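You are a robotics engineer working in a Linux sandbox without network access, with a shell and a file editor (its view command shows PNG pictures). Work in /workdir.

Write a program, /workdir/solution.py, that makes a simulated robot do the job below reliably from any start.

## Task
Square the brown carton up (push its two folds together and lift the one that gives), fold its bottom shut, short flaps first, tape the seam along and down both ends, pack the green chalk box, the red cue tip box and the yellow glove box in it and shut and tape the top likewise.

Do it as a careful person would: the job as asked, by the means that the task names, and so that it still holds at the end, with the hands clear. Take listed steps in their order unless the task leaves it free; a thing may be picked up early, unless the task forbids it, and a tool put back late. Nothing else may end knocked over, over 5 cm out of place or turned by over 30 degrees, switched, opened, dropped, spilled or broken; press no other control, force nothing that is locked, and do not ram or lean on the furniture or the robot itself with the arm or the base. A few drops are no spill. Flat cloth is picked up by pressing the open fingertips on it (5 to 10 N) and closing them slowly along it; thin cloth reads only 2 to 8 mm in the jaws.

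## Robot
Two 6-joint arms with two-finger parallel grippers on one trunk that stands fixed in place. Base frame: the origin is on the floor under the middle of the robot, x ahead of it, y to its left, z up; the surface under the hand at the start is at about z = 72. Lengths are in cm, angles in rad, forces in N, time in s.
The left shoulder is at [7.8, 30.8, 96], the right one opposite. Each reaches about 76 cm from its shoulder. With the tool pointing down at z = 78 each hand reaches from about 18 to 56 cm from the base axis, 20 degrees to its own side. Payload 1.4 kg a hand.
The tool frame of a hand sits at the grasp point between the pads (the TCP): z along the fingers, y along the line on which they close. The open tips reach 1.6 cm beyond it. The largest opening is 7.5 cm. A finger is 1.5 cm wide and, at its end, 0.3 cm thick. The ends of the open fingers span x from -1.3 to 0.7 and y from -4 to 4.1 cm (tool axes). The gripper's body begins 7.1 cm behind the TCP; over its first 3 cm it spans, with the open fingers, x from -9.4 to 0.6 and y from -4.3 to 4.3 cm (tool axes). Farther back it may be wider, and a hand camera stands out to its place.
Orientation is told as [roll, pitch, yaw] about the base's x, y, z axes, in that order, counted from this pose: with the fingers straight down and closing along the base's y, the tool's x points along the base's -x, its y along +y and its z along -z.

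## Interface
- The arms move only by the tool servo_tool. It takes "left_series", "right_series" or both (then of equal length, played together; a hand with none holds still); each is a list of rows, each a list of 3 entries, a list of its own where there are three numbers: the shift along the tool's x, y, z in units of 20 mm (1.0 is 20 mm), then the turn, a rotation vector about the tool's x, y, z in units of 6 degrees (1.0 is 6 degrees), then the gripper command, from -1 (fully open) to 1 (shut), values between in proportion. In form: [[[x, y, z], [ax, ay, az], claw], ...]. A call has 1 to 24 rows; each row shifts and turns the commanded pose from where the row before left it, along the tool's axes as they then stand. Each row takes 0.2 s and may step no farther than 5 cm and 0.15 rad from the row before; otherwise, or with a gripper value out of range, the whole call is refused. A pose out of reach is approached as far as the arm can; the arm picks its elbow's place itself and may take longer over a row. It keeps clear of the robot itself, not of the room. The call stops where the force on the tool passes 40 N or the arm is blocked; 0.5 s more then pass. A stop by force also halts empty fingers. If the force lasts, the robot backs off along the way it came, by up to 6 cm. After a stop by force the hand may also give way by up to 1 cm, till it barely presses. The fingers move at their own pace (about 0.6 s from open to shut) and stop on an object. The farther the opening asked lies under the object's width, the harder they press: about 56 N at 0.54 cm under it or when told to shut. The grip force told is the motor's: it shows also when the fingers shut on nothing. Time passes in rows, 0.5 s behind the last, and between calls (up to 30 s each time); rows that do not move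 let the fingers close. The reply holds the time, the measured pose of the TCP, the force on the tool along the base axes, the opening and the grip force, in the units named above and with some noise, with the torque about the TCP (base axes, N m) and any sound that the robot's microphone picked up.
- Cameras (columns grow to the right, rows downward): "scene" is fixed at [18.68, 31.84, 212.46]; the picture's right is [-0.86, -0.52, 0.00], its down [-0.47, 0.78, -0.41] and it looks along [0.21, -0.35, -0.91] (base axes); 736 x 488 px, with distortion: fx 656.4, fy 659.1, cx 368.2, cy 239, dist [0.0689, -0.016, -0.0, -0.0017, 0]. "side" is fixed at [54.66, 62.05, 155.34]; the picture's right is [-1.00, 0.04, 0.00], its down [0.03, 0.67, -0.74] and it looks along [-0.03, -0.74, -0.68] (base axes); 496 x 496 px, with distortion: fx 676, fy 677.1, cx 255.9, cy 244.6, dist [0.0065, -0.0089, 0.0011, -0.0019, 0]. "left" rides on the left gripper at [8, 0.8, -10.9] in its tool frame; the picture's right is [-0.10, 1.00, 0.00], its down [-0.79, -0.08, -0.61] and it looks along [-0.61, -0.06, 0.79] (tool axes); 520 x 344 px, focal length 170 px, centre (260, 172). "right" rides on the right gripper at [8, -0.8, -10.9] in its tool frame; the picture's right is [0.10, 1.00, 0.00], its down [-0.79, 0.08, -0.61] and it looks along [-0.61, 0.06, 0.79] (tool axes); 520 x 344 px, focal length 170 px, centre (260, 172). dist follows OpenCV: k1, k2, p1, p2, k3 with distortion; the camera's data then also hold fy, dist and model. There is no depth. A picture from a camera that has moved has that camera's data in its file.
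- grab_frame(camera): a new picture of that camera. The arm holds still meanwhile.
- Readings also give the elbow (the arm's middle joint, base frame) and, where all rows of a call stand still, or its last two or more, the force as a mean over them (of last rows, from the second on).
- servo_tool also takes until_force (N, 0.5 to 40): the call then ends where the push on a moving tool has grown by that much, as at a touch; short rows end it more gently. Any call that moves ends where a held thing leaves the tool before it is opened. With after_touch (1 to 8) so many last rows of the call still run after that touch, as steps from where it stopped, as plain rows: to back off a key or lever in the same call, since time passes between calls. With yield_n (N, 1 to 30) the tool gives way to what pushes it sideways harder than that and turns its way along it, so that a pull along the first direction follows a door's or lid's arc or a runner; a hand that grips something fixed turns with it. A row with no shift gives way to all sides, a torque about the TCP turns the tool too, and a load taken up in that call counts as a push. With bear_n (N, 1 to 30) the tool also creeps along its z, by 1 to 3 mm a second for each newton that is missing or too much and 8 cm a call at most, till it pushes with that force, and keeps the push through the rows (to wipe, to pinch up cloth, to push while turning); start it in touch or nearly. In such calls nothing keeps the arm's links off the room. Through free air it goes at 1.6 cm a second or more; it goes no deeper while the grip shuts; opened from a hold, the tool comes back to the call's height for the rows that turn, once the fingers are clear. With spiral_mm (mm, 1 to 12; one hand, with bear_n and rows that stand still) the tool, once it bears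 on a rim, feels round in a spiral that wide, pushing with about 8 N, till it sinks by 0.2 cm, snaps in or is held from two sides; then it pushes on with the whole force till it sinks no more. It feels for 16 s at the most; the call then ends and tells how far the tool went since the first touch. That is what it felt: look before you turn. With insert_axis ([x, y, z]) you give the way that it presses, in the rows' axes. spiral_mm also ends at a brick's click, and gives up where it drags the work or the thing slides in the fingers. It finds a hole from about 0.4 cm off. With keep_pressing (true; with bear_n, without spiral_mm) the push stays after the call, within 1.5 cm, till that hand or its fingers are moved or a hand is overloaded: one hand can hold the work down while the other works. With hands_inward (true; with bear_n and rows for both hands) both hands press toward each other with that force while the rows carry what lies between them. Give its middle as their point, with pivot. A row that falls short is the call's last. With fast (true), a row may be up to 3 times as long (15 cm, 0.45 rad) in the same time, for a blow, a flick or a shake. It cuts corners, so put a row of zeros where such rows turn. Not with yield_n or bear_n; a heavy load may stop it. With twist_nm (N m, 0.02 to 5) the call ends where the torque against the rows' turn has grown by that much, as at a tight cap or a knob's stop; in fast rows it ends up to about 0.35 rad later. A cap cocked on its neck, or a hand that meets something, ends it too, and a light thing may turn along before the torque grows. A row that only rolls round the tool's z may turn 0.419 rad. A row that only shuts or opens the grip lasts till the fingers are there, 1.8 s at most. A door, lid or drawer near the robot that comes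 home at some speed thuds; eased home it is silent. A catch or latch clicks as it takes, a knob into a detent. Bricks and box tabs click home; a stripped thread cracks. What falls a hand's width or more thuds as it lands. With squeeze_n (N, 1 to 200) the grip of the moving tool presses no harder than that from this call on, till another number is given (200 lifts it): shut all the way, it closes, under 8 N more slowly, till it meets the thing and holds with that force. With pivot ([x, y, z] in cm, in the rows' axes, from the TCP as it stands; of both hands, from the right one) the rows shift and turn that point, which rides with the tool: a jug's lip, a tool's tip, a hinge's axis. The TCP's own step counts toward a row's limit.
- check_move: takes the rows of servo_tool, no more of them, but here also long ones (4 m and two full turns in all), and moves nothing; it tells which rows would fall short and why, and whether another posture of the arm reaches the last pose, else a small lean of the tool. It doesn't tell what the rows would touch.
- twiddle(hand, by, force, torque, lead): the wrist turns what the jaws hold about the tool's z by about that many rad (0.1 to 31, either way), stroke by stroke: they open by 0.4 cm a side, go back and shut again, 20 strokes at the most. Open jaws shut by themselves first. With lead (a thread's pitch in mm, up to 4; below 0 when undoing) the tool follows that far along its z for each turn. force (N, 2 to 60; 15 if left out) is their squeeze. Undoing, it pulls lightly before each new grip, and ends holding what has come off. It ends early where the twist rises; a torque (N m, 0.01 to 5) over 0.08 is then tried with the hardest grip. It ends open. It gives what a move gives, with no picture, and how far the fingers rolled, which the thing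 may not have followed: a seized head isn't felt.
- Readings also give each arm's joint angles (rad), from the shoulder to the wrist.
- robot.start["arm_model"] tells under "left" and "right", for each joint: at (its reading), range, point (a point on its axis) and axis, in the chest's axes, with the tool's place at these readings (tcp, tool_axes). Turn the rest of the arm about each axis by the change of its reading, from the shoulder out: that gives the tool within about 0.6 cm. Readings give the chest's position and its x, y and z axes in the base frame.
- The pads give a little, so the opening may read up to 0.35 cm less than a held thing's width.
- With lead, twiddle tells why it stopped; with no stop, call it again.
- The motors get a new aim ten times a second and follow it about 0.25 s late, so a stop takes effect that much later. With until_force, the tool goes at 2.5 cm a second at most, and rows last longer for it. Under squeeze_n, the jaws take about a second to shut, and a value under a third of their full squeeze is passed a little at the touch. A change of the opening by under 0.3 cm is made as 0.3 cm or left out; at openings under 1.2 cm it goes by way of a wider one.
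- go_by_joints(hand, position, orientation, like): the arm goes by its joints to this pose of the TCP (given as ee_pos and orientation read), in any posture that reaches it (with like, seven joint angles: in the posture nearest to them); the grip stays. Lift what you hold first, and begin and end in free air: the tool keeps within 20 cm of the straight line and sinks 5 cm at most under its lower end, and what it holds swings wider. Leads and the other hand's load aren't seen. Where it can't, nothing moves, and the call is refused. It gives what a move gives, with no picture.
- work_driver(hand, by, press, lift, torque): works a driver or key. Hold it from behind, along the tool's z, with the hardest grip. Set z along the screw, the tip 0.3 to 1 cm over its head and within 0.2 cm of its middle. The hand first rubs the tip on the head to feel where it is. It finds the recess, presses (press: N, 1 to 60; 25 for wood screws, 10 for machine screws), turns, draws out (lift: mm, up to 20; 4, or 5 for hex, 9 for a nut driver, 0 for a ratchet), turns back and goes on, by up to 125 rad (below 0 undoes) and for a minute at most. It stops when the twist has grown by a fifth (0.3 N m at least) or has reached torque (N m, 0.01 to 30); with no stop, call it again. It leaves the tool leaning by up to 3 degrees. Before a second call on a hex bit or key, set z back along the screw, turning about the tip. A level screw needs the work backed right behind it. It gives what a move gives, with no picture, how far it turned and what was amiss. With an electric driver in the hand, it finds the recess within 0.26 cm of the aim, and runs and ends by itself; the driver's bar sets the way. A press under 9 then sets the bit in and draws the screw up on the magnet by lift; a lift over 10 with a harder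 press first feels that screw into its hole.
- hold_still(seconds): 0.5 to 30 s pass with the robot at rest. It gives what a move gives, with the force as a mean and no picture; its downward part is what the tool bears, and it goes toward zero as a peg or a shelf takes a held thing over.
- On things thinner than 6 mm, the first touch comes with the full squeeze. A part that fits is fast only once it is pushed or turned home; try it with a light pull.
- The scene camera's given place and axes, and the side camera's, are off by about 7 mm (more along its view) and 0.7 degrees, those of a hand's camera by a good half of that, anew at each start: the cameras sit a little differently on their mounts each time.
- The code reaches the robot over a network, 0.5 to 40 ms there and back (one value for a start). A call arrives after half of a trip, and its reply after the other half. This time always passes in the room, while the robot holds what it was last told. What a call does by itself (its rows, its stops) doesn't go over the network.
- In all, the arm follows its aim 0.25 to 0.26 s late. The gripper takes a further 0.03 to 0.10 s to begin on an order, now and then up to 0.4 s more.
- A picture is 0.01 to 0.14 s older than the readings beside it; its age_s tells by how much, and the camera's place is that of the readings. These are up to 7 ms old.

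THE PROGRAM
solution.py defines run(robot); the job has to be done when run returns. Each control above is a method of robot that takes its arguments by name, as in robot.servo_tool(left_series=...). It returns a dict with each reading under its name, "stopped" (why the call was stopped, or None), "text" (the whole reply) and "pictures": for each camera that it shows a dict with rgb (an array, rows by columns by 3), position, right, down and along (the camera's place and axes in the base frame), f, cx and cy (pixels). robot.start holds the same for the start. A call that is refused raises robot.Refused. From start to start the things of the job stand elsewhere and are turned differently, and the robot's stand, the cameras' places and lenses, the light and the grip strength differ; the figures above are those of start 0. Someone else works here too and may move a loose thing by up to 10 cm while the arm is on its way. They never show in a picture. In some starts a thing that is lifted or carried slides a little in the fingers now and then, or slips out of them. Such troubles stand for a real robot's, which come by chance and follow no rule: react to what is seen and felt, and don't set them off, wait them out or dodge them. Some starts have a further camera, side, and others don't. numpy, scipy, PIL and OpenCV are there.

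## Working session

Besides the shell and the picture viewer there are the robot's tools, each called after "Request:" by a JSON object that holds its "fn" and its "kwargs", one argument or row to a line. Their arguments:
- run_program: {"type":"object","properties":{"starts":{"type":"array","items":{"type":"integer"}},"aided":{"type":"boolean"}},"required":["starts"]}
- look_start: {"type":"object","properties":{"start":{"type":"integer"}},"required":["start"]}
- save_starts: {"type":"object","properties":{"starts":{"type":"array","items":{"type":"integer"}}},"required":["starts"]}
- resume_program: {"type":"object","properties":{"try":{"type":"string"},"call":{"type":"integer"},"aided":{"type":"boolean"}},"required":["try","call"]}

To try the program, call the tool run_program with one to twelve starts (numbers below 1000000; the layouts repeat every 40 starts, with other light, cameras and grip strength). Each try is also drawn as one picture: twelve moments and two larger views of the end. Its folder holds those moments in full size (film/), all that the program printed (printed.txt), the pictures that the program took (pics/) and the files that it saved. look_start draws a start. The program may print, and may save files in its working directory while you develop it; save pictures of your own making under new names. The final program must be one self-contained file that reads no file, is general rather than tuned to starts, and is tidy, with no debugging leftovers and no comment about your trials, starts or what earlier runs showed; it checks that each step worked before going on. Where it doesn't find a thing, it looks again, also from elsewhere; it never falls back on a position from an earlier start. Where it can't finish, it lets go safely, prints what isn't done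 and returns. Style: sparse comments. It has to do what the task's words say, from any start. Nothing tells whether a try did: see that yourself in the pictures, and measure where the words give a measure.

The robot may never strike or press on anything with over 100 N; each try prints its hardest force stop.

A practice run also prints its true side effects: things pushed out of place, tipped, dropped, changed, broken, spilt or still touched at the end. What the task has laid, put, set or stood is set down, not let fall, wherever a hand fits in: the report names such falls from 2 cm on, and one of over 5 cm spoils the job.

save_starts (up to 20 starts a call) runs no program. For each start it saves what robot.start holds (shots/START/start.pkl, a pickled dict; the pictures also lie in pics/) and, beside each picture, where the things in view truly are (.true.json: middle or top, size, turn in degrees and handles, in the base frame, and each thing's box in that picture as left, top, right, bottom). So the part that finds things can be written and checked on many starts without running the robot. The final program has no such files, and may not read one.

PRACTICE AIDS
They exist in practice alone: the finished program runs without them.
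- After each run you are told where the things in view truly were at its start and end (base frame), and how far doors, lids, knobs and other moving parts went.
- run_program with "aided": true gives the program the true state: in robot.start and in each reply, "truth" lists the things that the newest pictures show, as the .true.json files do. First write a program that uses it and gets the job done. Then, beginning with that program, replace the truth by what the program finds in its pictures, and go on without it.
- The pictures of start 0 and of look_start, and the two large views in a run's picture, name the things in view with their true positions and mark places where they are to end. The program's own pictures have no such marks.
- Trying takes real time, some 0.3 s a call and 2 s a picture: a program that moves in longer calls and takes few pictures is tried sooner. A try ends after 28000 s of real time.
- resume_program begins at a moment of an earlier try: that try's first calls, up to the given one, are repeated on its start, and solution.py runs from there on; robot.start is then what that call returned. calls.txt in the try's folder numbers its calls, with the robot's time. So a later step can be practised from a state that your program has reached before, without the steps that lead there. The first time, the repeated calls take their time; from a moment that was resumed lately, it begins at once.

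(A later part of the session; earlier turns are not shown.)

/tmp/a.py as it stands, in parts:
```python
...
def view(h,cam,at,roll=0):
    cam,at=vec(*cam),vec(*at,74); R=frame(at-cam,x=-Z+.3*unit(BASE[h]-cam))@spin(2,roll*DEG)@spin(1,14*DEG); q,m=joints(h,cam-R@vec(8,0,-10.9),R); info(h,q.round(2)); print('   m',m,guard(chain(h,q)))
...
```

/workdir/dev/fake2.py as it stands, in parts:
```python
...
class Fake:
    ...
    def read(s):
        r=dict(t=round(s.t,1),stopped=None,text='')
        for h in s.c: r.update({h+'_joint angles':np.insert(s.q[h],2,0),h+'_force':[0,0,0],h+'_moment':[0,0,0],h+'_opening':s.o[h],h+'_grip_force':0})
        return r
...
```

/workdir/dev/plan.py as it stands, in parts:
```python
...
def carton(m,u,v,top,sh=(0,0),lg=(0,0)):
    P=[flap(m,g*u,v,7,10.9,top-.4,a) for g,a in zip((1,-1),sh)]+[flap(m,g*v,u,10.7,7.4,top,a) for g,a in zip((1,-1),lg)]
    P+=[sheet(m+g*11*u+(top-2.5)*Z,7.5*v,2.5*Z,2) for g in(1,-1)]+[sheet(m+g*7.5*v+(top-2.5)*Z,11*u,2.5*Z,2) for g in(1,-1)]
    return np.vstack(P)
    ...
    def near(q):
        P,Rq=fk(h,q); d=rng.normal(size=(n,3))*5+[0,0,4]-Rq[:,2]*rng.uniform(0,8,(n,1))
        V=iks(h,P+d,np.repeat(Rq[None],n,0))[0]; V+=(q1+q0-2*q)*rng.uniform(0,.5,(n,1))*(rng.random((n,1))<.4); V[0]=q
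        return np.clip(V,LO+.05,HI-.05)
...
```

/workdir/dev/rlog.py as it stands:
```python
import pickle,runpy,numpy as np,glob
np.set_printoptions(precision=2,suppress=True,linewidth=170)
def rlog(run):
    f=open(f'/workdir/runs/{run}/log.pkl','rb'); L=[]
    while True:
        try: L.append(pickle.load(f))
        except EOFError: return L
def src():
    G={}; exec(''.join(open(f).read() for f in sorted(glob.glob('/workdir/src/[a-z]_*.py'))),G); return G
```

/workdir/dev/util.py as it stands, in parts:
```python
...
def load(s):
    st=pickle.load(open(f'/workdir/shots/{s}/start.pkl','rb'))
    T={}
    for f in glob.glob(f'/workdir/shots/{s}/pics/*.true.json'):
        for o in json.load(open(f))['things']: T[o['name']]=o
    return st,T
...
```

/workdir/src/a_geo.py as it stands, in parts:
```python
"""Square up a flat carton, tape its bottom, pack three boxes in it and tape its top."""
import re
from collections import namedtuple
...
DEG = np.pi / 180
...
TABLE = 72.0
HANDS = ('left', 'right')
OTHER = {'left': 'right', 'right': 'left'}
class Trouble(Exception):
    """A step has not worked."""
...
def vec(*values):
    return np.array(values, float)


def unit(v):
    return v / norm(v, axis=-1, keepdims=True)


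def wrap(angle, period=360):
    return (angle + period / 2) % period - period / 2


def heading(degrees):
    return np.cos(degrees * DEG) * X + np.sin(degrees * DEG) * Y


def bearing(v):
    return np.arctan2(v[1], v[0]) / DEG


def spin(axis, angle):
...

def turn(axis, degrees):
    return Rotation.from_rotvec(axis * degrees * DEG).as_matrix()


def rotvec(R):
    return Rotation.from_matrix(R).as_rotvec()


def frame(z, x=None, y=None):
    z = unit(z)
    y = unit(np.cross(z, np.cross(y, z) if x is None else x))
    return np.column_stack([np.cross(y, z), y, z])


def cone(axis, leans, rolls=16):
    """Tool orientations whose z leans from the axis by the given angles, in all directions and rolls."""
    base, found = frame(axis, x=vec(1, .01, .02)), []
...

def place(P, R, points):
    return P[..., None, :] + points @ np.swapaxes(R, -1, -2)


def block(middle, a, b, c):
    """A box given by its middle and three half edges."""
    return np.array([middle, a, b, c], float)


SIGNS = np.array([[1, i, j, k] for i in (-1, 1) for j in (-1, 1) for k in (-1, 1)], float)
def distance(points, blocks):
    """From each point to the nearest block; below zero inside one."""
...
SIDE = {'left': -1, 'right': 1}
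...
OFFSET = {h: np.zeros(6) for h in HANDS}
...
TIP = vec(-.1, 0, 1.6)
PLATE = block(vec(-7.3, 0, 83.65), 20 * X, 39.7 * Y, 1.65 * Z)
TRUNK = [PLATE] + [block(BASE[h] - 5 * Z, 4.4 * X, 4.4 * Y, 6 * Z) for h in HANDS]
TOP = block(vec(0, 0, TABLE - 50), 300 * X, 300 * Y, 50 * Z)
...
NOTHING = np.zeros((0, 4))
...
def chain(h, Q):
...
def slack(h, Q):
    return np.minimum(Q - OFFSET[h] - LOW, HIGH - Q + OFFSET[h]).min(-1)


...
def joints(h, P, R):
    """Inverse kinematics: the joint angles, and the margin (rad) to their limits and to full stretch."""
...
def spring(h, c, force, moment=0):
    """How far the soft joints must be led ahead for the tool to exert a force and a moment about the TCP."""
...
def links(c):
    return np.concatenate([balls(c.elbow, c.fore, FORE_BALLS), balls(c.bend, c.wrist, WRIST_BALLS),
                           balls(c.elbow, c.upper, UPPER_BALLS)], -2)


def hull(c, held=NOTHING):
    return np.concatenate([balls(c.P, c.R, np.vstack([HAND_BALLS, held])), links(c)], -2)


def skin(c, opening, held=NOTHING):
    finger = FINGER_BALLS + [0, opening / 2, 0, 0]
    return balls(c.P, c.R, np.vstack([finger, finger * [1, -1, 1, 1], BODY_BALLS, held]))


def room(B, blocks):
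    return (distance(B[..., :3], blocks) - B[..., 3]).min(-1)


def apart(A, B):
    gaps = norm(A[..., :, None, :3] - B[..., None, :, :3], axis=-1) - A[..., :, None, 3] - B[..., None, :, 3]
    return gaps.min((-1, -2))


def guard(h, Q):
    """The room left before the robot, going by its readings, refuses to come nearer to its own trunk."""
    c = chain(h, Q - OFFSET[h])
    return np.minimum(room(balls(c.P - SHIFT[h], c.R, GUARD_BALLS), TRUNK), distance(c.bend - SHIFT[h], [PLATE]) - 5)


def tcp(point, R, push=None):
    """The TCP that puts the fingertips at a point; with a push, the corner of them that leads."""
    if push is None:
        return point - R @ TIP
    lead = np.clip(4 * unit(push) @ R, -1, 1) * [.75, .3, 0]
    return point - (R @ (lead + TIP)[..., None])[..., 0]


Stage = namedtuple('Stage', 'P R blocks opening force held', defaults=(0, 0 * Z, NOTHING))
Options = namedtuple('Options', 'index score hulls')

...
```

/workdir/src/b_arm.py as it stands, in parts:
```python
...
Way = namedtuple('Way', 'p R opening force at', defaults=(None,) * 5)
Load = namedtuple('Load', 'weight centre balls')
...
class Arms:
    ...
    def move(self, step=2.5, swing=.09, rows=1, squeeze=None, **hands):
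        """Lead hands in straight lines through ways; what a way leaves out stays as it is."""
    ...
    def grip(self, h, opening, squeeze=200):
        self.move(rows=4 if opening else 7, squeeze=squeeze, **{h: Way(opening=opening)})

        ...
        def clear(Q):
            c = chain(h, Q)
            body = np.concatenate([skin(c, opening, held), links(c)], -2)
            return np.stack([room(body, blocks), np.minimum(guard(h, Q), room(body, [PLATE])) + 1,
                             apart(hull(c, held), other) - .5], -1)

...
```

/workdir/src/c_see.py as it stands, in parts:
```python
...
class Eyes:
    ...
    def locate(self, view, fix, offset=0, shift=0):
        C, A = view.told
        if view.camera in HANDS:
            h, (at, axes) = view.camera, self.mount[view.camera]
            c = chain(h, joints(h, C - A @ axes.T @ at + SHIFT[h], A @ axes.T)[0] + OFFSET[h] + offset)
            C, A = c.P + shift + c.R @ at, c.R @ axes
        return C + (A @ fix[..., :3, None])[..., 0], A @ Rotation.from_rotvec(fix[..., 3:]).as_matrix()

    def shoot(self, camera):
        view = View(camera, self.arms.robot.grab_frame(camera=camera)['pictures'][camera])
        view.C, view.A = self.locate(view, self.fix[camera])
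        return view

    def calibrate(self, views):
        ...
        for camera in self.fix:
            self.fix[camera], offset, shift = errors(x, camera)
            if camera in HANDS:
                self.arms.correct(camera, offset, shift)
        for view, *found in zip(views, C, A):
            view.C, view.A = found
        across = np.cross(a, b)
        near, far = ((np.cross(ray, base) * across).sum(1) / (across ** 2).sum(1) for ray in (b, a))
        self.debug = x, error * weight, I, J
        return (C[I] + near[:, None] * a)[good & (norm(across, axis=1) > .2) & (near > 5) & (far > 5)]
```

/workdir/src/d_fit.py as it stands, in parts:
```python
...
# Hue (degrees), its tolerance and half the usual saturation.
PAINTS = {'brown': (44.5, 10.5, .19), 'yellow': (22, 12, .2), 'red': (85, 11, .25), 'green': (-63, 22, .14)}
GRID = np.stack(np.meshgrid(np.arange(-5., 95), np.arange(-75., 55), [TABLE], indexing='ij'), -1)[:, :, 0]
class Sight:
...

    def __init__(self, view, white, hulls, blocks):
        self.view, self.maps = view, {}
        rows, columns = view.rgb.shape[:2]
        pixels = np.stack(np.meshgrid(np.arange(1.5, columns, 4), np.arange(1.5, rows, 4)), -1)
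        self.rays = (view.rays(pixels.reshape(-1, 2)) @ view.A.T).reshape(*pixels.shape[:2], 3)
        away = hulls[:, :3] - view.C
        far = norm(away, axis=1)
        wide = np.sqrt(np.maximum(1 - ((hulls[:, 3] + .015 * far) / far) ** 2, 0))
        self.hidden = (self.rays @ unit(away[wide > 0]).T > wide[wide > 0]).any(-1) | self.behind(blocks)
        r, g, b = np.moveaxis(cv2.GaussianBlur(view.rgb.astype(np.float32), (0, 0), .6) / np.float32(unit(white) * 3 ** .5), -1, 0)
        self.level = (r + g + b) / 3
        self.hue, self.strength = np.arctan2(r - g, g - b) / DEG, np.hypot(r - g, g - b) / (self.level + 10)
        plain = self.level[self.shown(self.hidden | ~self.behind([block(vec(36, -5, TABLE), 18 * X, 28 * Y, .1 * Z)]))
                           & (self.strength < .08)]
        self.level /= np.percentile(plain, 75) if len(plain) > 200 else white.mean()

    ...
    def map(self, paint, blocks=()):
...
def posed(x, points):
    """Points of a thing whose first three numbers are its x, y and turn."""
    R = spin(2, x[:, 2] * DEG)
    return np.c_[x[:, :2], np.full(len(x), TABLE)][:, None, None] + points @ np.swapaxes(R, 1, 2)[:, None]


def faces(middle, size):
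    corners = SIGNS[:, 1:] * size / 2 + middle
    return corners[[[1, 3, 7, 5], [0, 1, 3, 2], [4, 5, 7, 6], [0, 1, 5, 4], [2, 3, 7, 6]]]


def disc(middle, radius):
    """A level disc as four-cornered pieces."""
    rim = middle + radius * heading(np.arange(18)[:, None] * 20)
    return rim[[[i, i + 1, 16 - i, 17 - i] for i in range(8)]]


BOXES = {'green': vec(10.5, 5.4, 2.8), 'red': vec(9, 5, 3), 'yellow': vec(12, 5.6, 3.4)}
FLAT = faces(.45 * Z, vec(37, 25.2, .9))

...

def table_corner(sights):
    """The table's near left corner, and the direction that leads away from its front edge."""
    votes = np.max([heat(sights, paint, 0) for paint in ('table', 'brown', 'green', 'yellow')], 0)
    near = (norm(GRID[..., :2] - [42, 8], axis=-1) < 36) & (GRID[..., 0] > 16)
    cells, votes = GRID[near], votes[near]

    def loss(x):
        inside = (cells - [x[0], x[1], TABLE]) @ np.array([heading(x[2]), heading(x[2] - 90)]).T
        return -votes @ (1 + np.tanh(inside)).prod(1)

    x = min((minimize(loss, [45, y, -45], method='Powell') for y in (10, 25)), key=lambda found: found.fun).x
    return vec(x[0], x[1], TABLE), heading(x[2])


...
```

```bash
cd /workdir; python3 - <<'E'
s=open('src/a_geo.py').read()
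i=s.index("Options = namedtuple")
s=s[:i]+'''Options = namedtuple('Options', 'index room cost hulls')


def worth(spare):
    return np.minimum(spare, 2.5) + 30 * np.minimum(spare - .3, 0)


def rate(h, stages, cost=0, keep=60):
    """Rank candidate hand poses (the first axis of each stage) by cost and by the least room they leave."""
    n = max(len(s.P) if s.P.ndim > 1 else 1 for s in stages)
    found = [joints(h, np.broadcast_to(s.P, (n, 3)), np.broadcast_to(s.R, (n, 3, 3))) for s in stages]
    index, cost = np.arange(n), cost + np.zeros(n)
    spare = np.minimum(3, 10 * np.min([margin for _, margin in found], 0))

    def prune(most):
        order = np.argsort(cost[index] - worth(spare))[:most]
        order = order[spare[order] > min(0, spare.max() - .5)]
        return index[order], spare[order]

    led = []
    index, spare = prune(n)
    for s, (Q, _) in zip(stages, found):
        led.append(Q.copy())
        if s.force.any():
            led[-1][index] += spring(h, chain(h, Q[index]), s.force)
            spare = np.minimum(spare, np.minimum(10 * slack(h, led[-1][index]), guard(h, led[-1][index])) + .5)
        spare = np.minimum(spare, guard(h, Q[index]))
    for s, (Q, _) in zip(stages, found):
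        index, spare = prune(1500)
        c = chain(h, Q[index])
        spare = np.minimum(spare, np.minimum(room(links(c), s.blocks), 3 * room(skin(c, s.opening, s.held), s.blocks)))
    index, spare = prune(keep)
    return Options(index, spare, cost[index], [hull(chain(h, Q[index]), s.held) for s, Q in zip(stages, led)])


def pair(first, second, together):
    """The best two options and their room, given which of their stages happen together."""
    gap = np.min([apart(first.hulls[i][:, None], second.hulls[j][None]) for i, j in together], 0)
    a, b = first.room[:, None], second.room[None]
    spare = np.minimum(gap - 1, np.minimum(a, b))
    value = worth(spare) + .1 * (a + b) + .03 * np.minimum(gap, 8) - first.cost[:, None] - second.cost
    i, j = np.unravel_index(value.argmax(), value.shape)
    return first.index[i], second.index[j], spare[i, j]
'''
s=s.replace('''def turn(axis, degrees):
    return Rotation.from_rotvec(axis * degrees * DEG).as_matrix()
''','''def turn(axis, degrees):
    return Rotation.from_rotvec(axis * np.asarray(degrees)[..., None] * DEG).as_matrix()


def apply(R, v):
    return (R @ v[..., None])[..., 0]


def tilted(start, toward, degrees):
    angle = np.asarray(degrees)[..., None] * DEG
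    return np.cos(angle) * start + np.sin(angle) * toward


def combinations(*choices):
    return [column.ravel() for column in np.meshgrid(*choices, indexing='ij')]
''')
s=s.replace('''def heading(degrees):
    return np.cos(degrees * DEG) * X + np.sin(degrees * DEG) * Y
''','''def heading(degrees):
    return tilted(X, Y, degrees)
''')
s=s.replace("return np.arctan2(v[1], v[0]) / DEG","return np.arctan2(v[..., 1], v[..., 0]) / DEG")
s=s.replace("    return np.column_stack([np.cross(y, z), y, z])","    return np.stack(np.broadcast_arrays(np.cross(y, z), y, z), -1)")
s=s.replace('''def place(P, R, points):''','''def near(R, most):
    """Orientations within so many degrees of R, and what share of that each is off."""
    grid = np.transpose(combinations(*[np.linspace(-1, 1, 9)] * 3))
    grid = grid[norm(grid, axis=1) <= 1]
    return R @ turn(grid, most), norm(grid, axis=1)


def place(P, R, points):''')
s=s.replace('''    lead = np.clip(4 * unit(push) @ R, -1, 1) * [.75, .3, 0]
    return point - (R @ (lead + TIP)[..., None])[..., 0]''','''    lead = np.clip(4 * apply(np.swapaxes(R, -1, -2), unit(push)), -1, 1) * [.75, .3, 0]
    return point - apply(R, lead + TIP)''')
open('src/a_geo.py','w').write(s)

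s=open('src/c_see.py').read()
s=s.replace("        self.debug = x, error * weight, I, J\n","")
s=s.replace('''        view.C, view.A = self.locate(view, self.fix[camera])
        return view''','''        view.C, view.A = self.locate(view, self.fix[camera])
        view.arms = {h: (self.arms.angles(h) - OFFSET[h], self.arms.width(h), self.arms.load[h].balls) for h in HANDS}
        return view''')
open('src/c_see.py','w').write(s)

s=open('src/d_fit.py').read()
s=s.replace("'green': (-63, 22, .14)}","'green': (-63, 22, .14),\n          'tape': (40, 12, .5)}")
s=s.replace('''    def __init__(self, view, white, hulls, blocks):
        self.view, self.maps = view, {}
''','''    def __init__(self, view, white):
        self.view, self.maps, hulls = view, {}, []
        for h, (angles, width, held) in view.arms.items():
            c = chain(h, angles + OFFSET[h])
            body = skin(c, width, held)
            hulls += ([body[norm(body[:, :3] - view.C, axis=1) > 6] + [0, 0, 0, .25], links(c)] if h == view.camera
                      else [body + [0, 0, 0, .6], hull(c)])
        hulls, blocks = np.vstack(hulls), [PLATE * [[1], [1.04], [1.02], [1.3]]] + TRUNK[1:]
''')
s=s.replace("rim = middle + radius * heading(np.arange(18)[:, None] * 20)","rim = middle + radius * heading(np.arange(18) * 20)")
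i=s.index("FLAT = faces"); j=s.index("def table_corner")
s=s[:i]+"\n\n"+s[j:]
open('src/d_fit.py','w').write(s)
E
cat > src/e_things.py <<'E'


# ---------------------------------------------------------------- the things on the table

class Thing:
    """Something whose numbers x begin with its place and turn on the table."""
    spread, turns = (1, 1, 6), (0, 45, 90, 135)

    def __init__(self, x):
        self.x = vec(*x)

    @property
    def at(self):
        return vec(self.x[0], self.x[1], TABLE)

    @property
    def axes(self):
        return spin(2, self.x[2] * DEG)

    def but(self, values, first=0):
        """A copy with some of the numbers changed."""
        other = copy.copy(self)
        other.x = np.r_[self.x[:first], values, self.x[first + np.size(values):]]
        return other

    def blocks(self):
        return [b @ self.axes.T + [self.at, 0 * Z, 0 * Z, 0 * Z] for b in self.parts()]

    def outline(self, x=None):
        """Points round its foot, for any number of poses."""
        x = self.x if x is None else x
        return place(x[..., :1] * X + x[..., 1:2] * Y + (TABLE + 1) * Z, spin(2, x[..., 2] * DEG), self.rim())

    def rim(self):
        corners = np.vstack([SIGNS @ b for b in self.parts()])
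        low, high = corners.min(0), corners.max(0)
        ring = np.array([[low[0], low[1], 0], [high[0], low[1], 0], [high[0], high[1], 0], [low[0], high[1], 0]])
        return np.vstack([np.linspace(a, b, int(norm(b - a) / 2.5) + 2) for a, b in zip(ring, np.roll(ring, 1, 0))])

    def gap(self, x):
        """How far (cm) its ends lie from where they would be at x."""
        return norm(self.outline() - self.outline(x), axis=-1).max(-1)


class Box(Thing):
    spread, least = (1, 1, 12), .3

    def __init__(self, paint):
        super().__init__([0, 0, 0])
        self.name, self.paint, self.size = paint + ' box', paint, BOXES[paint]
        self.height, self.across = self.size[2], 5

    def parts(self):
        return [block(self.size[2] / 2 * Z, *np.diag(self.size / 2))]

    def shape(self, x):
        return {self.paint: posed(x, faces(self.size[2] / 2 * Z, self.size))}


class Gun(Thing):
    """It lies on its side; its axes start under the roll's middle, with x toward the nose."""
    name, paint, height, across, least = 'tape gun', 'red', 5.4, 6, .3
    spread, turns = (1, 1, 8), (-20, -45, -70)

    def parts(self):
        return [block(2.8 * Z, 5.4 * heading(a), 3.1 * heading(a + 90), 2.8 * Z) for a in (0, 60, 120)] + [
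            block(vec(8.2, -4.6, 2.9), 4.2 * X, 2.6 * Y, 2.9 * Z), block(vec(-11.7, -2.6, 2.2), 6.7 * X, Y, 2.2 * Z)]

    def rim(self):
        return np.vstack([5.4 * heading(np.arange(0, 360, 30)), np.linspace([-6, -2.6, 0], [-18.4, -2.6, 0], 5),
                          vec([5, -6.5, 0], [8.5, -7, 0], [12.3, -7, 0], [12.3, -4.5, 0], [9, -2, 0])])

    def shape(self, x):
        return {'red': posed(x, np.concatenate([disc(5.45 * Z, 3.75), faces(vec(-12.3, -2.6, 2.9), vec(12, 1.9, 2.8))])),
                'black': posed(x, faces(vec(11.15, -5.95, 2.9), vec(2.1, 2.1, 5.2)))}


class Carton(Thing):
    """Made of sheets, each given by its middle and two half edges."""
    name, paint, least = 'carton', 'brown', .55

    def parts(self):
        return [block(m, a, b, .2 * unit(np.cross(a, b))) for m, a, b in zip(*(s[0] for s in self.sheets(self.x[None])))]

    def shape(self, x):
        m, a, b = self.sheets(x)
        return {'brown': posed(x, np.stack([m - a - b, m + a - b, m + a + b, m - a + b], -2))}


class Lying(Carton):
    """On its front wall, whose middle is its place; x[3] is how far its end walls have risen."""
    spread, turns, height, across = (1, 1, 3, 2), (-115, -135, -155), .8, 22

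    def sheets(self, x):
        rise = tilted(X, Z, x[:, 3])
        end = (11 + .3 * rise[:, 2:]) * X
        ring = np.stack([.8 * Z - end, -end, end, end + 15 * rise + .8 * Z, 15 * rise + .8 * Z - end, .8 * Z - end], 1)
        return (ring[:, 1:] + ring[:, :-1]) / 2, np.diff(ring, axis=1) / 2, np.broadcast_to(12.55 * Y, (len(x), 5, 3))


class Standing(Carton):
    """x[3] is its skew, and x[4:] are the angles of its upper flaps: the short ones, then the long ones."""
    spread, turns, height, across = (1, 1, 4, 3, 8, 8, 10, 10), (0, 45, 90, 135), 10, 16

    def __init__(self, x, upright=False):
        super().__init__(x)
        self.upright, self.top = upright, 10.7 if upright else 18.1

    def sheets(self, x):
        long, short = np.broadcast_to(11.3 * X, (len(x), 3)), 7.7 * heading(x[:, 3] - 90)
        out, along = np.stack([long, -long, short, -short], 1), np.stack([short, -short, -long, long], 1)
        flap, wall = 3.75 * tilted(Z, unit(np.cross(along, Z)), x[:, 4:]), 0 * out + self.top / 2 * Z
        hinge = out * [.98, .97, 1] + (self.top - vec(.7, .7, .3, .3))[:, None] * Z
        found = [(out + wall, along, wall), (hinge + flap, .96 * along, flap)]
        if self.upright:
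            found.append((0 * out[:, :1] + .6 * Z, long[:, None], short[:, None]))
        return [np.concatenate(column, 1) for column in zip(*found)]

    def rim(self):
        return Thing.rim(self.but([0, 90, 90, 90, 90], 3))

    def side(self, k):
        """The outward direction of wall k, and the middle of its flap's crease."""
        d = heading(self.x[2] + (0, 180, -90, 90)[k])
        return d, self.at + (11.1 * d + (self.top - .8) * Z if k < 2 else 7.4 * d + (self.top - .4) * Z)

    def on_flap(self, k, angle, radius, gap):
        """A point over the outer face of flap k, and that face's direction."""
        d, crease = self.side(k)
        face = tilted(d, Z, angle)
        return crease + radius * tilted(Z, -d, angle) + gap * face, face
E
sed -i 's/^import re$/import copy\nimport re/' src/a_geo.py
cat > src/f_steps.py <<'E'


# ---------------------------------------------------------------- opening the carton

# A step as planned: the least room it leaves, where the hands begin, the action, and the room that a lone hand takes.
Plan = namedtuple('Plan', 'room ready act sweep cost', defaults=(NOTHING, 0))
FREE = Way(force=0 * Z)


def lone(options, ready, act):
    return Plan(options.room[0], ready, act, np.vstack([hulls[0] for hulls in options.hulls]), options.cost[0])


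def better(plans):
    return max(plans, key=lambda plan: worth(plan.room) - plan.cost)


def dragging(carton, goal, blocks):
    """Both hands press on the flat carton and draw it toward a pose."""
    options, tracks, shares = {}, {}, np.linspace(0, 1, 5)
    poses = [carton.but(carton.x[:3] + k * (goal[:3] - carton.x[:3])) for k in shares]
    for h, along in (('left', (-8, -3, 2)), ('right', (12, 17, 22))):
        R = cone(-Z, (15, 35, 55), 6)
        i, s, t = combinations(range(len(R)), along, (-3.5, 3.5))
        spots = np.c_[s, t, np.interp(s, [-11, 4], [.8, 1.3])]
        tracks[h] = R[i], [tcp(place(pose.at, pose.axes, spots), R[i], -Z) for pose in poses]
        options[h] = rate(h, [Stage(P + 1.2 * Z, R[i], blocks, 0, -9 * Z) for P in tracks[h][1][::2]],
                          .03 * abs(s - 7.5 + 12 * -SIDE[h]) + R[i, 2, 2] + 1)
    *picks, spare = pair(options['left'], options['right'], [(k, k) for k in range(3)])
    tracks = {h: (tracks[h][0][i], np.array(tracks[h][1])[:, i]) for h, i in zip(HANDS, picks)}

    def act(arms):
        arms.move(step=1, **{h: Way(P[0] + Z) for h, (_, P) in tracks.items()})
        arms.move(step=.4, **{h: Way(P[0], force=-9 * Z) for h, (_, P) in tracks.items()})
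        arms.move(step=.7, **{h: [Way(p, force=-9 * Z + 4.5 * (q - o) / max(norm(q - o), .5)) for o, q in zip(P, P[1:])
                                  for p in [q]] for h, (_, P) in tracks.items()})
        arms.move(**{h: [Way(force=-6 * Z), Way(P[-1] + Z, force=0 * Z), Way(P[-1] + 4 * Z)] for h, (_, P) in tracks.items()})

    return Plan(spare, {h: Way(P[0] + 3.5 * Z, R, 0) for h, (R, P) in tracks.items()}, act)


def on_end_wall(carton, R, angle, gap=.3):
    """The TCP for a finger that leans on the near end wall, or on the fold above it while the wall overhangs."""
    e = carton.axes[:, 0]
    finger = np.maximum(angle, np.arctan2(-R[..., 2, 2], -R[..., 2] @ e) / DEG)
    fold = carton.at + 11 * e + .4 * Z + 15 * tilted(e, Z, angle)
    return tcp(fold - 1.8 * tilted(e, Z, finger) + gap * tilted(-Z, e, finger), R)


def squaring(carton, blocks, squeeze=21):
    """The fingertips push the two folds together, and the right one lifts the fold that gives."""
    e, t, _ = carton.axes.T
    far, close = carton.at - 11.1 * e, carton.at + 26.2 * e
    L, off = near(frame(-Z + .6 * e + .7 * t, x=-t + .15 * e), 32)
    side, roll = combinations(np.arange(-30, 31, 10), (-10, 0, 15, 30, 45))
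    R = frame(tilted(-Z, t, side) - .16 * e, x=tilted(-t, -e, roll))
    stop = rate('left', [Stage(tcp(far - 2 * e + 1.2 * Z, L, -Z), L, blocks + carton.but(90, 3).blocks(), 0, squeeze * e)],
                1.2 * off)
    lift = rate('right', [Stage(tcp(close + 2 * e + 1.2 * Z, R, -Z), R, blocks),
                          Stage(tcp(close + 1.2 * Z, R, -Z), R, blocks, 0, -squeeze * e)]
                + [Stage(on_end_wall(carton, R, a), R, blocks) for a in (45, 88)], abs(side) / 40 + abs(roll) / 60)
    i, j, spare = pair(stop, lift, [(0, k) for k in range(4)])
    L, R = L[i], R[j]
    feet = {'left': tcp(far - 2 * e, L, -Z), 'right': tcp(close + 2 * e, R, -Z)}

    def act(arms):
        arms.move(step=1, **{h: Way(p + 1.6 * Z) for h, p in feet.items()})
        arms.move(step=.3, **{h: Way(p - .5 * Z, force=-3 * Z) for h, p in feet.items()})
        error = {h: (arms.pose(h)[0] - p) * Z for h, p in feet.items()}
        arms.move(step=.5, **{h: Way(p + error[h] + .25 * Z, force=0 * Z) for h, p in feet.items()})
        start = feet['right'] + error['right'] + .25 * Z - 2 * e
        arms.move(step=.5, left=Way(feet['left'] + error['left'] + .15 * Z + 1.6 * e), right=Way(start))
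        arms.move(left=[Way(force=f * e - 3 * Z) for f in (5, squeeze)], right=[Way(force=-f * e) for f in (5, squeeze)])
        if (arms.pose('left')[0] - feet['left'] - arms.pose('right')[0] + feet['right']) @ e > 7.5:
            raise Trouble('a fingertip has slipped over its fold')
        arms.move(step=.6, right=[Way(start + Z), Way(start + 2 * Z)])
        arc = ((18, 13), (28, 8), (45, 5), (60, 4), (75, 3), (90, 2))
        arms.move(step=1, left=[Way(force=f * e - 3 * Z) for _, f in arc],
                  right=[Way(on_end_wall(carton, R, a) + error['right'], force=-f * e) for a, f in arc])
        arms.wait(2)
        arms.move(step=1.5, left=FREE, right=[Way(on_end_wall(carton, R, a), force=0 * Z) for a in range(80, 19, -15)])
        arms.move(left=Way(feet['left'] + 3 * Z), right=Way(on_end_wall(carton, R, 25, 3)))

    return Plan(spare, {'left': Way(feet['left'] + 4 * Z, L, 0), 'right': Way(feet['right'] + 4 * Z, R, 0)}, act)


def overfolding(carton, blocks):
    """The left hand pins a flap while the right one pushes the walls past square, so that they stay square."""
    (e, t, _), rest = carton.axes.T, min(carton.x[3], 80)
    L, off = near(frame(t - Z, x=e), 32)
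    i, along = combinations(range(len(L)), (-2, 1, 4))
    L, pins = L[i], tcp(carton.at + along[:, None] * e - 11.2 * t + .4 * Z, L[i], -Z)
    walls = blocks + carton.but(rest, 3).blocks()
    pin = rate('left', [Stage(pins + 1.2 * Z - 5 * L[..., 2], L, walls),
                        Stage(pins + 1.2 * Z, L, walls + carton.but(137, 3).blocks(), 0, -10 * Z)], off[i] + abs(along - 1) / 15)
    lean, side, roll = combinations((9, 20, 30), np.arange(-30, 31, 10), (-15, 0, 15, 30, 45))
    R = frame(tilted(tilted(-Z, -e, lean), t, side), x=tilted(-t, -e, roll))
    push = rate('right', [Stage(on_end_wall(carton, R, a, gap), R, blocks + carton.but(a, 3).blocks())
                          for a, gap in ((rest, 3), (90, 2), (112, 2), (135, 2))], lean / 60 + abs(side) / 50 + abs(roll) / 90)
    i, j, spare = pair(pin, push, [(0, 0)] + [(1, k) for k in range(4)])
    L, pin, R = L[i], pins[i], R[j]

    def arc(angles, force):
        return [Way(on_end_wall(carton, R, a, .5), force=force * tilted(Z, -e, max(a, 90))) for a in angles]

    def act(arms):
        arms.move(step=1.2, left=Way(pin + Z), right=Way(on_end_wall(carton, R, rest, 1)))
        arms.move(step=.4, left=Way(pin, force=-10 * Z))
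        arms.move(step=1.2, right=arc(np.linspace(rest + 5, 135, 12), 3))
        arms.wait(6)
        arms.move(step=1.5, right=arc(range(125, 74, -10), 0) + [Way(on_end_wall(carton, R, 75, 3) + 2 * Z)])
        arms.move(left=[Way(pin + Z, force=0 * Z), Way(pin + Z - 5 * L[:, 2])])

    return Plan(spare, {'left': Way(pin + Z - 5 * L[:, 2], L, 0), 'right': Way(on_end_wall(carton, R, rest, 3), R, 0)}, act)


def carry(arms, h, ways, back):
    """Pinch a flap at the first way, take it through the others and let go."""
    arms.move(step=1.5, **{h: ways[0]})
    arms.grip(h, 0, 25)
    if arms.width(h) > 1.5:
        raise Trouble('the fingers have not closed on the flap')
    arms.move(step=1, swing=.06, **{h: ways[1:-2]})
    arms.move(step=.5, swing=.05, **{h: ways[-2:]})
    arms.grip(h, 3.5)
    arms.move(**{h: Way(ways[-1].p - back * ways[-1].R[:, 2])})


def standing_up(carton, goal, blocks, safe):
    """One hand takes an end flap, tips the carton up, bottom uppermost, and drags it square toward the goal."""
    (e, t, _), middle, plans = carton.axes.T, carton.at + 7.7 * Z, []
    corners = SIGNS[:, 1:] * [11.4, 12.55, 7.7] @ carton.axes.T
    edges = np.vstack([(corners + corners[np.arange(8) ^ k]) / 2 for k in (0, 1, 2, 4)])
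    for h in HANDS:
        g, whole = SIDE[h], wrap(goal[2] - carton.x[2], 180)
        yaws = np.unique(np.r_[whole * np.linspace(0, 1, 6), (whole - 180 * np.sign(whole)) * np.linspace(0, 1, 6)])
        lean, flip, yaw, share, aside = combinations((30, 45, 60), (1, -1), yaws, (1, .5, 0), (0, -4, 4))
        R = frame(tilted(-Z, t, lean), y=flip[:, None] * e)
        pinch = g * 11 * e + 7 / np.tan(carton.x[3] * DEG) * e - 9.6 * t - .7 * Z
        end = carton.at + share[:, None] * (vec(*goal[:2], TABLE) - carton.at) + aside[:, None] * t
        drag = g * np.cross(heading(carton.x[2] + yaw), Z)

        def pose(angle, at, up):
            Q = turn(Z, yaw * np.clip((angle - 40) / 50, 0, 1)) @ turn(-e, angle)
            return at + (12.55 * np.sin(angle * DEG) + 7.7 * np.cos(angle * DEG) + up) * Z, Q

        poses = [pose(a, carton.at + (end - 4 * drag - carton.at) * a / 90, max(a - 78, 0) / 8) for a in range(0, 91, 10)]
        poses += [pose(90, end - 4 * drag, 0), pose(90, end + 2 * drag, 0)]
        P, Rs = [m + Q @ pinch for m, Q in poses], [Q @ R for _, Q in poses]
        swept = np.concatenate([place(m, Q, edges) for m, Q in poses[2::2] + poses[-1:]], 1)
        cost = (norm(end[:, :2] - goal[:2], axis=1) / 2 + abs(wrap(yaw - whole, 180)) / 8 + abs(lean - 45) / 30
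                + 30 * np.maximum(1 - distance(swept, blocks[1:]).min(1), 0) + 30 * np.maximum(-safe(swept[:, -len(edges):]), 0))
        options = rate(h, [Stage(P[0] - 7 * R[..., 2], R, blocks + carton.blocks(), 5)]
                       + [Stage(P[k], Rs[k], blocks) for k in (0, 3, 6, 9, 10, 11)]
                       + [Stage(P[-1] - 6 * Rs[-1][..., 2], Rs[-1], blocks)], cost, 1)
        i = options.index[0]
        ways = [Way(p[i], Q[i]) for p, Q in zip(P, Rs)]

        def act(arms, h=h, ways=ways, x=(*end[i, :2], carton.x[2] + yaw[i])):
            carry(arms, h, ways, 6)
            return Standing([*x, 0, 0, 0, 0, 0])

        plans.append(lone(options, {h: Way(ways[0].p - 7 * R[i, :, 2], R[i], 5)}, act))
    return better(plans)


def shifting(carton, goal, blocks, safe):
    """One hand takes a standing flap and drags the carton toward the goal, at last in the way that squares it."""
    plans, whole, goal = [], wrap(goal[2] - carton.x[2], 180), vec(*goal[:2], TABLE)
    flaps = [k for k in range(4 if carton.upright or carton.x[4:6].max() > 30 else 2) if abs(carton.x[4 + k]) < 25]
    for h in HANDS:
        for k in flaps:
            d = carton.side(k)[0]
            lean, flip, share, turned = combinations(np.arange(-60, 61, 15), (1, -1), (1, .6, .3, 0), np.linspace(0, 1, 5))
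            R = frame(tilted(-Z, np.cross(d, Z), lean), y=flip[:, None] * d)
            pinch = tcp(carton.on_flap(k, carton.x[4 + k], 4.5, .1)[0], R) - carton.at
            end, yaw = carton.at + share[:, None] * (goal - carton.at), whole * turned
            drag = turn(Z, yaw) @ np.cross(d, Z) * (0 if carton.upright or k > 1 else -1 if carton.x[3] > 5 else 1)
            poses = [(carton.at + (end - 4 * drag - carton.at) * u, turn(Z, yaw * u)) for u in np.linspace(0, 1, 5)]
            poses += [(end + u * drag, turn(Z, yaw)) for u in (0, 1.5)]
            P, Rs = [m + apply(Q, pinch) for m, Q in poses], [Q @ R for _, Q in poses]
            swept = np.stack([place(m, Q, carton.outline() - carton.at) for m, Q in poses[1:]], 1)
            least = min(1, distance(carton.outline(), blocks[1:]).min() - .2)
            cost = (norm(end - goal, axis=1) / 2 + abs(yaw - whole) / 8 + abs(lean) / 60
                    + 30 * np.maximum(least - distance(swept, blocks[1:]).min((1, 2)), 0) + 30 * np.maximum(-safe(swept[:, -1]), 0))
            others = blocks + [b for n, b in enumerate(carton.blocks()) if n != 4 + k]
            options = rate(h, [Stage(P[0] - 5 * R[..., 2], R, others, 4.5), Stage(P[0], R, others, 4.5)]
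                           + [Stage(P[n], Rs[n], blocks) for n in (2, 4, 6)] + [Stage(P[-1] - 5 * Rs[-1][..., 2], Rs[-1], blocks)], cost, 1)
            i = options.index[0]
            ways = [Way(p[i], Q[i]) for p, Q in zip(P, Rs)]

            def act(arms, h=h, ways=ways, x=(*end[i, :2], carton.x[2] + yaw[i])):
                carry(arms, h, ways, 5)
                return carton.but(x)

            plans.append(lone(options, {h: Way(ways[0].p - 5 * R[i, :, 2], R[i], 4.5)}, act))
    if not plans:
        raise Trouble('no flap stands up to drag the carton by')
    return better(plans)


# ---------------------------------------------------------------- folding and taping

def folding_force(angle, peak):
    return peak * np.interp(angle, [0, 15, 60, 90], [0, 1, .8, .7])


def over_end(carton, k, R, aside, angle, opening=6, gap=.2):
    """The TCP for the inner finger to push short flap k; past 90 degrees the jaws straddle the end wall."""
    d, crease = carton.side(k)
    y = R[..., 1] * np.sign(R[..., 1] @ d)[..., None]
    aside = np.cross(d, Z) * np.asarray(aside)[..., None]
    if angle > 90:
        return tcp(crease + (.4 + gap) * d - 3.5 * Z + aside - y * opening / 2 + y * Z * opening, R)
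    point = carton.on_flap(k, angle, np.interp(angle, [0, 90], [6, 4.6]), gap + .4)[0]
    return tcp(point + aside + y * (opening / 2 + .3 * np.cos(angle * DEG)), R)


def folding_shorts(carton, blocks):
    """Each hand folds a short flap in and clamps it far past flat; the right one steadies the carton first."""
    options, found, end = {}, {}, {'left': 0, 'right': 1}
    walls, rest = blocks + carton.blocks()[6:8], np.clip(carton.x[4:6], -20, 75)
    for h, k in end.items():
        d = carton.side(k)[0]
        side, lean, flip, aside = combinations(np.arange(-40, 41, 5), (0, 8, 16), (1, -1), range(-3, 4))
        square = turn(d, side) @ frame(-Z, y=flip[:, None] * d)
        R = turn(np.cross(Z, d), lean) @ square
        pinch = tcp(carton.on_flap(k, rest[k], 4.5, .2)[0], square)
        stages = [Stage(over_end(carton, k, R, aside, *at), R, walls, 6)
                  for at in ((rest[k], 6, 3), (45, 6, 1), (90, 6, .5), (150, 2.6, 0))]
        if h == 'right':
            stages += [Stage(pinch - back * square[..., 2], square, walls, 4) for back in (0, 5)]
        options[h], found[h] = rate(h, stages, (lean + 12 * abs(aside)) / 50 + abs(side) / 80), (R, aside, square, pinch)
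    *picks, spare = pair(options['left'], options['right'], [(0, 5), (2, 4), (3, 4), (3, 0), (3, 2), (3, 3), (2, 2)])
    found = {h: [column[i] for column in found[h]] for h, i in zip(HANDS, picks)}
    square, pinch = found['right'][2:]
    steady = rest[1] < 20

    def at(h, angle, opening=6, gap=.2, force=0, up=0):
        R, aside = found[h][:2]
        face = tilted(carton.side(end[h])[0], Z, angle)
        return Way(over_end(carton, end[h], R, aside, angle, opening, gap) + up * Z, R, opening, -force * face)

    def push(arms, h, held):
        d, first = carton.side(end[h])[0], rest[end[h]]
        angles = [first] + [a for a in (10, 20, 30, 45, 60, 75, 90) if a > first]
        arms.move(step=1.2, **{h: at(h, first, gap=1)})
        arms.move(step=.6, **{h: [at(h, a, force=folding_force(a, 5)) for a in angles], OTHER[h]: [
            Way(force=held * d * folding_force(a, 5) * np.cos(a * DEG)) for a in angles]})
        if norm(arms.pose(h)[0] - arms.goal(h)[0]) > 3:
            raise Trouble('a short flap does not go down')
        arms.move(step=.6, **{h: at(h, 125, 5.6, .7, 2)})
        arms.move(rows=6, **{h: at(h, 150, 2.6, 0)})

    def act(arms):
        if steady:
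            arms.move(step=1.2, right=Way(pinch))
            arms.grip('right', 0, 30)
        push(arms, 'left', steady)
        if steady:
            arms.grip('right', 4)
            wait = at('right', rest[1], gap=3)
            arms.move(right=[Way(pinch - 5 * square[:, 2]), wait._replace(p=wait.p - 3 * wait.R[:, 2]), wait])
        push(arms, 'right', True)
        arms.wait(6)
        arms.move(rows=4, **{h: at(h, 125, 5.6, .7) for h in HANDS})
        arms.move(step=1, **{h: [at(h, 90), at(h, 90, up=4)] for h in HANDS})
        return carton.but([92, 92], 4)

    return Plan(spare, {'left': at('left', rest[0], gap=3), 'right': Way(pinch - 5 * square[:, 2], square, 4) if steady
                        else at('right', rest[1], gap=3)}, act)


def folding_long(carton, k, blocks):
    """One hand folds a long flap down and holds it there; the other one backs the opposite wall."""
    h, (d, _), rest = HANDS[k - 2], carton.side(k), np.clip(carton.x[4 + k], -20, 60)
    R, S = cone(-Z, (0, 10, 20, 30, 40, 50)), cone(-Z, (15, 30, 45, 60, 75))
    wall = carton.side(k ^ 1)[1] - .4 * d - 1.5 * Z

    def at(R, angle, gap=.2):
        point, face = carton.on_flap(k, angle, np.interp(angle, [0, 90], [6, 5]), gap)
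        return tcp(point, R, -face)

    push = rate(h, [Stage(at(R, a, gap), R, blocks + carton.but(a, 4 + k).blocks())
                    for a, gap in ((rest, 3.5), (rest, 1.2), (60, 1.2), (90, 1.2))], R[:, 2, 2] + 1)
    back = rate(OTHER[h], [Stage(tcp(wall - gap * d, S, d), S, blocks + carton.blocks()) for gap in (3.5, 1)], (S[:, 2, 2] + 1) / 2)
    i, j, spare = pair(push, back, [(0, 0), (1, 1), (2, 1), (3, 1)])
    R, S = R[i], S[j]
    stop = tcp(wall, S, d)

    def act(arms):
        arms.move(step=1.2, **{h: Way(at(R, rest, 1.5)), OTHER[h]: Way(stop)})
        for angles in ([rest] + [a for a in (10, 20, 30, 45) if a > rest], (60, 75, 90)):
            arms.move(step=.6, **{
                h: [Way(at(R, a), force=-folding_force(a, 7) * tilted(d, Z, a)) for a in angles],
                OTHER[h]: [Way(force=d * folding_force(a, 7) * np.cos(a * DEG) * (a < 50)) for a in angles]})
            if (arms.pose(h)[0] - arms.goal(h)[0]) @ tilted(d, Z, angles[-1]) > 2.2:
                raise Trouble('a long flap does not go down')
        arms.wait(6)
        arms.move(step=1, **{h: [Way(at(R, a), force=0 * Z) for a in (75, 60, 45, 30)] + [Way(at(R, 25, 2.5))]})
        arms.move(**{OTHER[h]: Way(stop - 3 * d)})
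        return carton.but(50, 4 + k)

    return Plan(spare, {h: Way(at(R, rest, 3.5), R, 0), OTHER[h]: Way(stop - 3.5 * d, S, 0)}, act)


GRASP, DOWNWARD = vec(-8.3, -2.6, 2), np.diag([1., -1, -1])
ROLLER = vec(19.45, 3.35, -1)
GUN = Load(4.6, vec(6.5, -1.4, 0), vec([19.45, 3.35, -.9, 3.1], [14.3, 1.5, -.9, 3.8], [-8.7, 0, -.9, 2], [-3.7, 0, -.9, 2],
                                       *(np.r_[vec(8.3, -2.6, -.9) + 2.9 * heading(a), 3.6] for a in range(0, 360, 60))))


def taping(carton, blocks, grip=(ROLLER, np.eye(3))):
    """The left hand holds the flaps down while the gun goes up the far end, along the seam and down the near end."""
    u, v, top = carton.side(0)[0], carton.side(2)[0], carton.at + carton.top * Z
    roller, askew = grip
    shut = blocks + carton.but([90] * 4, 4).blocks()

    def gun(along, up, pitch, forward=0, down=0):
        point, R = top + along * u + up * Z, frame(v, x=tilted(-u, -Z, pitch)) @ askew.T
        return Way(point - R @ roller, R, None, forward * u - down * Z, point)

    path = ((-15, 1, 84), (-14.5, -3.3, 84), (-12.5, 1.6, 84), (-5, 1.6, 78), (0, 1.6, 68), (4, 1.6, 60), (9, 1.6, 50),
            (13, 1, 46), (12.6, -3, 46), (12.6, -3, 64), (16, 5, 60))
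    right = rate('right', [Stage(*gun(*at)[:2], blocks + [PLATE], 2, 0 * Z, GUN.balls) for at in path])
    twist, lean, flip = combinations(np.arange(-40, 41, 10), np.arange(-50, 51, 10), (1, -1))
    across = heading(bearing(v) + twist)
    A, B = frame(tilted(-Z, np.cross(across, Z), lean), y=flip[:, None] * across), cone(-Z, (25, 35, 45, 55))
    a, b = tcp(top + 7 * u, A, -Z), tcp(top + 2 * u + 5.5 * v, B, -Z)
    both = rate('left', [Stage(a + 6.5 * Z, A, shut, 6), Stage(a + 1.2 * Z, A, shut, 6, -16 * Z)],
                abs(twist) / 50 + abs(lean) / 80, 150)
    beside = rate('left', [Stage(b + 3 * Z, B, shut), Stage(b + 1.2 * Z, B, shut, 0, -20 * Z)], B[:, 2, 2] + 1, 200)
    i, _, first = pair(both, right, [(0, 0), (0, 3)] + [(1, k) for k in range(4)])
    j, _, second = pair(beside, right, [(0, 3)] + [(1, k) for k in range(3, len(path))])
    A, a, B, b, slant = A[i], a[i], B[j], b[j], np.cos(twist[i] * DEG)
    wide = np.clip((17.3 - 15 * np.sin(carton.x[6:].min() * DEG)) / slant, 5, 7.5)

    def act(arms):
        def roll(*places):
            arms.move(step=.6, right=[gun(*at) for at in places])
            p, R = arms.pose('right')
            return (p + R @ roller - top) @ np.array([u, Z]).T

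        arms.move(step=.7, left=[Way(a + 2 * Z), Way(a, None, 5 / slant, -4 * Z), Way(force=-16 * Z)])
        if arms.pose('left')[0][2] > a[2] + 1.5:
            raise Trouble('the long flaps do not go down')
        arms.heard.clear()
        wall = roll((-14.5, -3.3, 84), (-12.6, -3.3, 84), (-12.6, -3.3, 84, 4.5), (-12.6, -.8, 84, 4.5))[0]
        for height in np.arange(0, 3.7, .4):
            along, up = roll((-12.6, height, 84, 4.5))
            if along > wall + 1.1:
                break
        level = roll((along + .5, up, 82, 0, 4), (along + .5, up, 82, 0, 7))[1]
        if level < -.3:
            raise Trouble('the roller has not come up onto the carton')
        level = np.clip(level, .8, 2.2)
        roll((-5, level, 78, 1, 7))
        arms.move(left=[Way(a + 3 * Z + v, force=0 * Z), Way(b + 2.5 * Z, B, 0)])
        arms.move(step=.6, left=[Way(b, force=-3 * Z), Way(force=-20 * Z)])
        roll((9, level, 50, 1, 7), (11, level, 46, 1, 5), (12.4, level, 46, 0, 3), (13.2, level - .6, 46, 0, 1),
             (13, level - 2, 46, 0, 1), (12.6, level - 2.2, 46, -4.5), (12.6, level - 4.6, 46, -4.5, 1))
        roll(*((12.7, level - 4.6, pitch, -4.5, 1) for pitch in (52, 58, 64)))
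        roll((16, level - 4.6, 64))
        arms.move(step=1.5, right=[gun(16, 5, 60), gun(8, 9, 70)])
        arms.move(left=[Way(b + 3 * Z + v, force=0 * Z), Way(b + 4 * Z + 5 * v)])
        return carton.but([89, 89], 6)

    return Plan(min(first, second), {'left': Way(a + 7 * Z, A, wide), 'right': gun(*path[0])}, act)


def turning_over(carton, blocks):
    """Two fingertips lift the carton by its long walls, off its middle, so that it swings over between them."""
    u, v = carton.side(0)[0], carton.side(2)[0]
    pivot, options, found = carton.at + 8.7 * Z - 2 * u, {}, {}
    swing = [block(pivot + 6 * Z, 17 * u, 7.8 * v, 22 * Z)]
    for h in HANDS:
        out = -SIDE[h] * v
        R = cone(-out, (30, 40, 50, 60))
        P = tcp(pivot + 7.8 * out, R, -out)
        options[h] = rate(h, [Stage(P + gap * out + along * u + up * Z, R, blocks + swing, 0, -force * out) for gap, along, up, force
                              in ((3, 0, 0, 0), (1, 0, 0, 7), (1, -2, 12.8, 7), (1, 4, .5, 7))], 1 + R[..., 2] @ out, 100)
        found[h] = R, P, out
    *picks, spare = pair(options['left'], options['right'], [(k, k) for k in range(4)])
    found = {h: (found[h][0][i], found[h][1][i], found[h][2]) for h, i in zip(HANDS, picks)}

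    def at(along, up, force=0, gap=0):
        return {h: Way(P + along * u + up * Z + gap * out, R, 0, -force * out) for h, (R, P, out) in found.items()}

    def act(arms):
        arms.move(step=1, **at(0, 0, 0, .5))
        for place_and_force in ((0, 0, 7), (0, 9, 7), (0, 9, 6), (-2, 12.8, 6)):
            arms.move(step=.6, **at(*place_and_force))
        arms.wait(2)
        for along, up in ((0, 8.3), (4, 4.3), (4, .5), (3, .3)):
            arms.move(step=.5, **at(along, up, 6))
        arms.move(step=.7, **at(3, .3, 0, 3))
        return Standing([*(carton.at - u)[:2], carton.x[2], 0, 0, 0, 0, 0], True)

    return Plan(spare, at(0, 0, 0, 3), act)
E
cat > dev/wmap.py <<'E'
import sys,time; sys.path.insert(0,'/workdir/dev')
from rlog import src
globals().update(src())
B=[TOP]
def steps(x):
    r=[]
    for up in (False,True):
        c=Standing([*x,0,0,0,0,0],up); d=c.but([92,92],4); e=d.but([50,0],6); f=d.but([50,50],6)
        r+=[folding_shorts(c,B).room,folding_long(d,2,B).room,folding_long(e,3,B).room,taping(f,B).room]
        if not up: r.append(turning_over(f,B).room)
    return np.array(r)
if __name__=='__main__':
    t=time.time(); print(steps([39,-7.4,151]),time.time()-t)
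    for phi in map(float,sys.argv[1:]):
        print('phi',phi)
        for T in (24,29,34,39,44):
            print('T',T,end=' ')
            for E in (5,11,17,23,29):
                r=steps([(T+E)/2**.5,(E-T)/2**.5,phi]); print('%5.1f%s'%(r.min(),'slLtoSmMT'[r.argmin()]),end=' ')
            print()
E
python3 dev/wmap.py
```

```text
[1.84 2.89 2.6  2.96 3.   2.18 2.6  2.6  1.38] 2.0188536643981934
```

```bash
cd /workdir; export OMP_NUM_THREADS=1 OPENBLAS_NUM_THREADS=1; python3 dev/wmap.py 120 135 >/tmp/a & python3 dev/wmap.py 150 165 >/tmp/b; wait; cat /tmp/a /tmp/b
```

```text
[1.84 2.89 2.6  2.96 3.   2.18 2.6  2.6  1.38] 1.9499685764312744
phi 120.0
T 24 -10.0T  -5.4o  -4.2o  -4.6t  -5.2t 
T 29  -6.4o  -2.2m  -1.2t  -3.9T  -4.7t 
T 34  -3.6l  -0.4T  -1.5t  -3.3t  -4.7t 
T 39  -1.8m   0.4T  -1.1T  -2.7T  -4.2T 
T 44  -0.4T   0.9t   0.4t  -2.5T  -5.0o 
phi 135.0
T 24 -13.2T  -6.5T  -0.4T  -0.4T  -2.3T 
T 29  -8.7T  -1.2T  -0.4T   0.3T  -1.7t 
T 34  -1.9S  -0.4T  -0.0T   2.4t  -0.9t 
T 39  -1.9T  -0.2T   1.4T   2.1T   0.3T 
T 44  -2.1T  -0.9T   1.1T   1.2s  -2.2s 
[1.84 2.89 2.6  2.96 3.   2.18 2.6  2.6  1.38] 1.99442458152771
phi 150.0
T 24 -14.1T -13.2T  -2.1S  -0.4T   0.5T 
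T 29 -13.2T  -3.1T  -0.4T   0.2T   1.2s 
T 34  -5.2T  -1.0T  -0.1T   1.2s  -0.2s 
T 39  -5.6T  -2.1T  -1.0T   0.8s  -2.9s 
T 44  -8.3T  -3.6T  -1.6T  -0.7s  -1.7s 
phi 165.0
T 24 -14.1T -13.2T  -5.5T  -0.4T  -0.2s 
T 29 -13.2T  -7.6T  -1.2T   0.1T  -4.0s 
T 34 -13.1t  -4.6S  -2.1T  -0.9T  -4.0S 
T 39 -13.9t  -8.9T  -3.6T  -4.3s  -2.9s 
T 44 -17.4t -17.5t  -4.3s  -3.6s  -7.6s 
```

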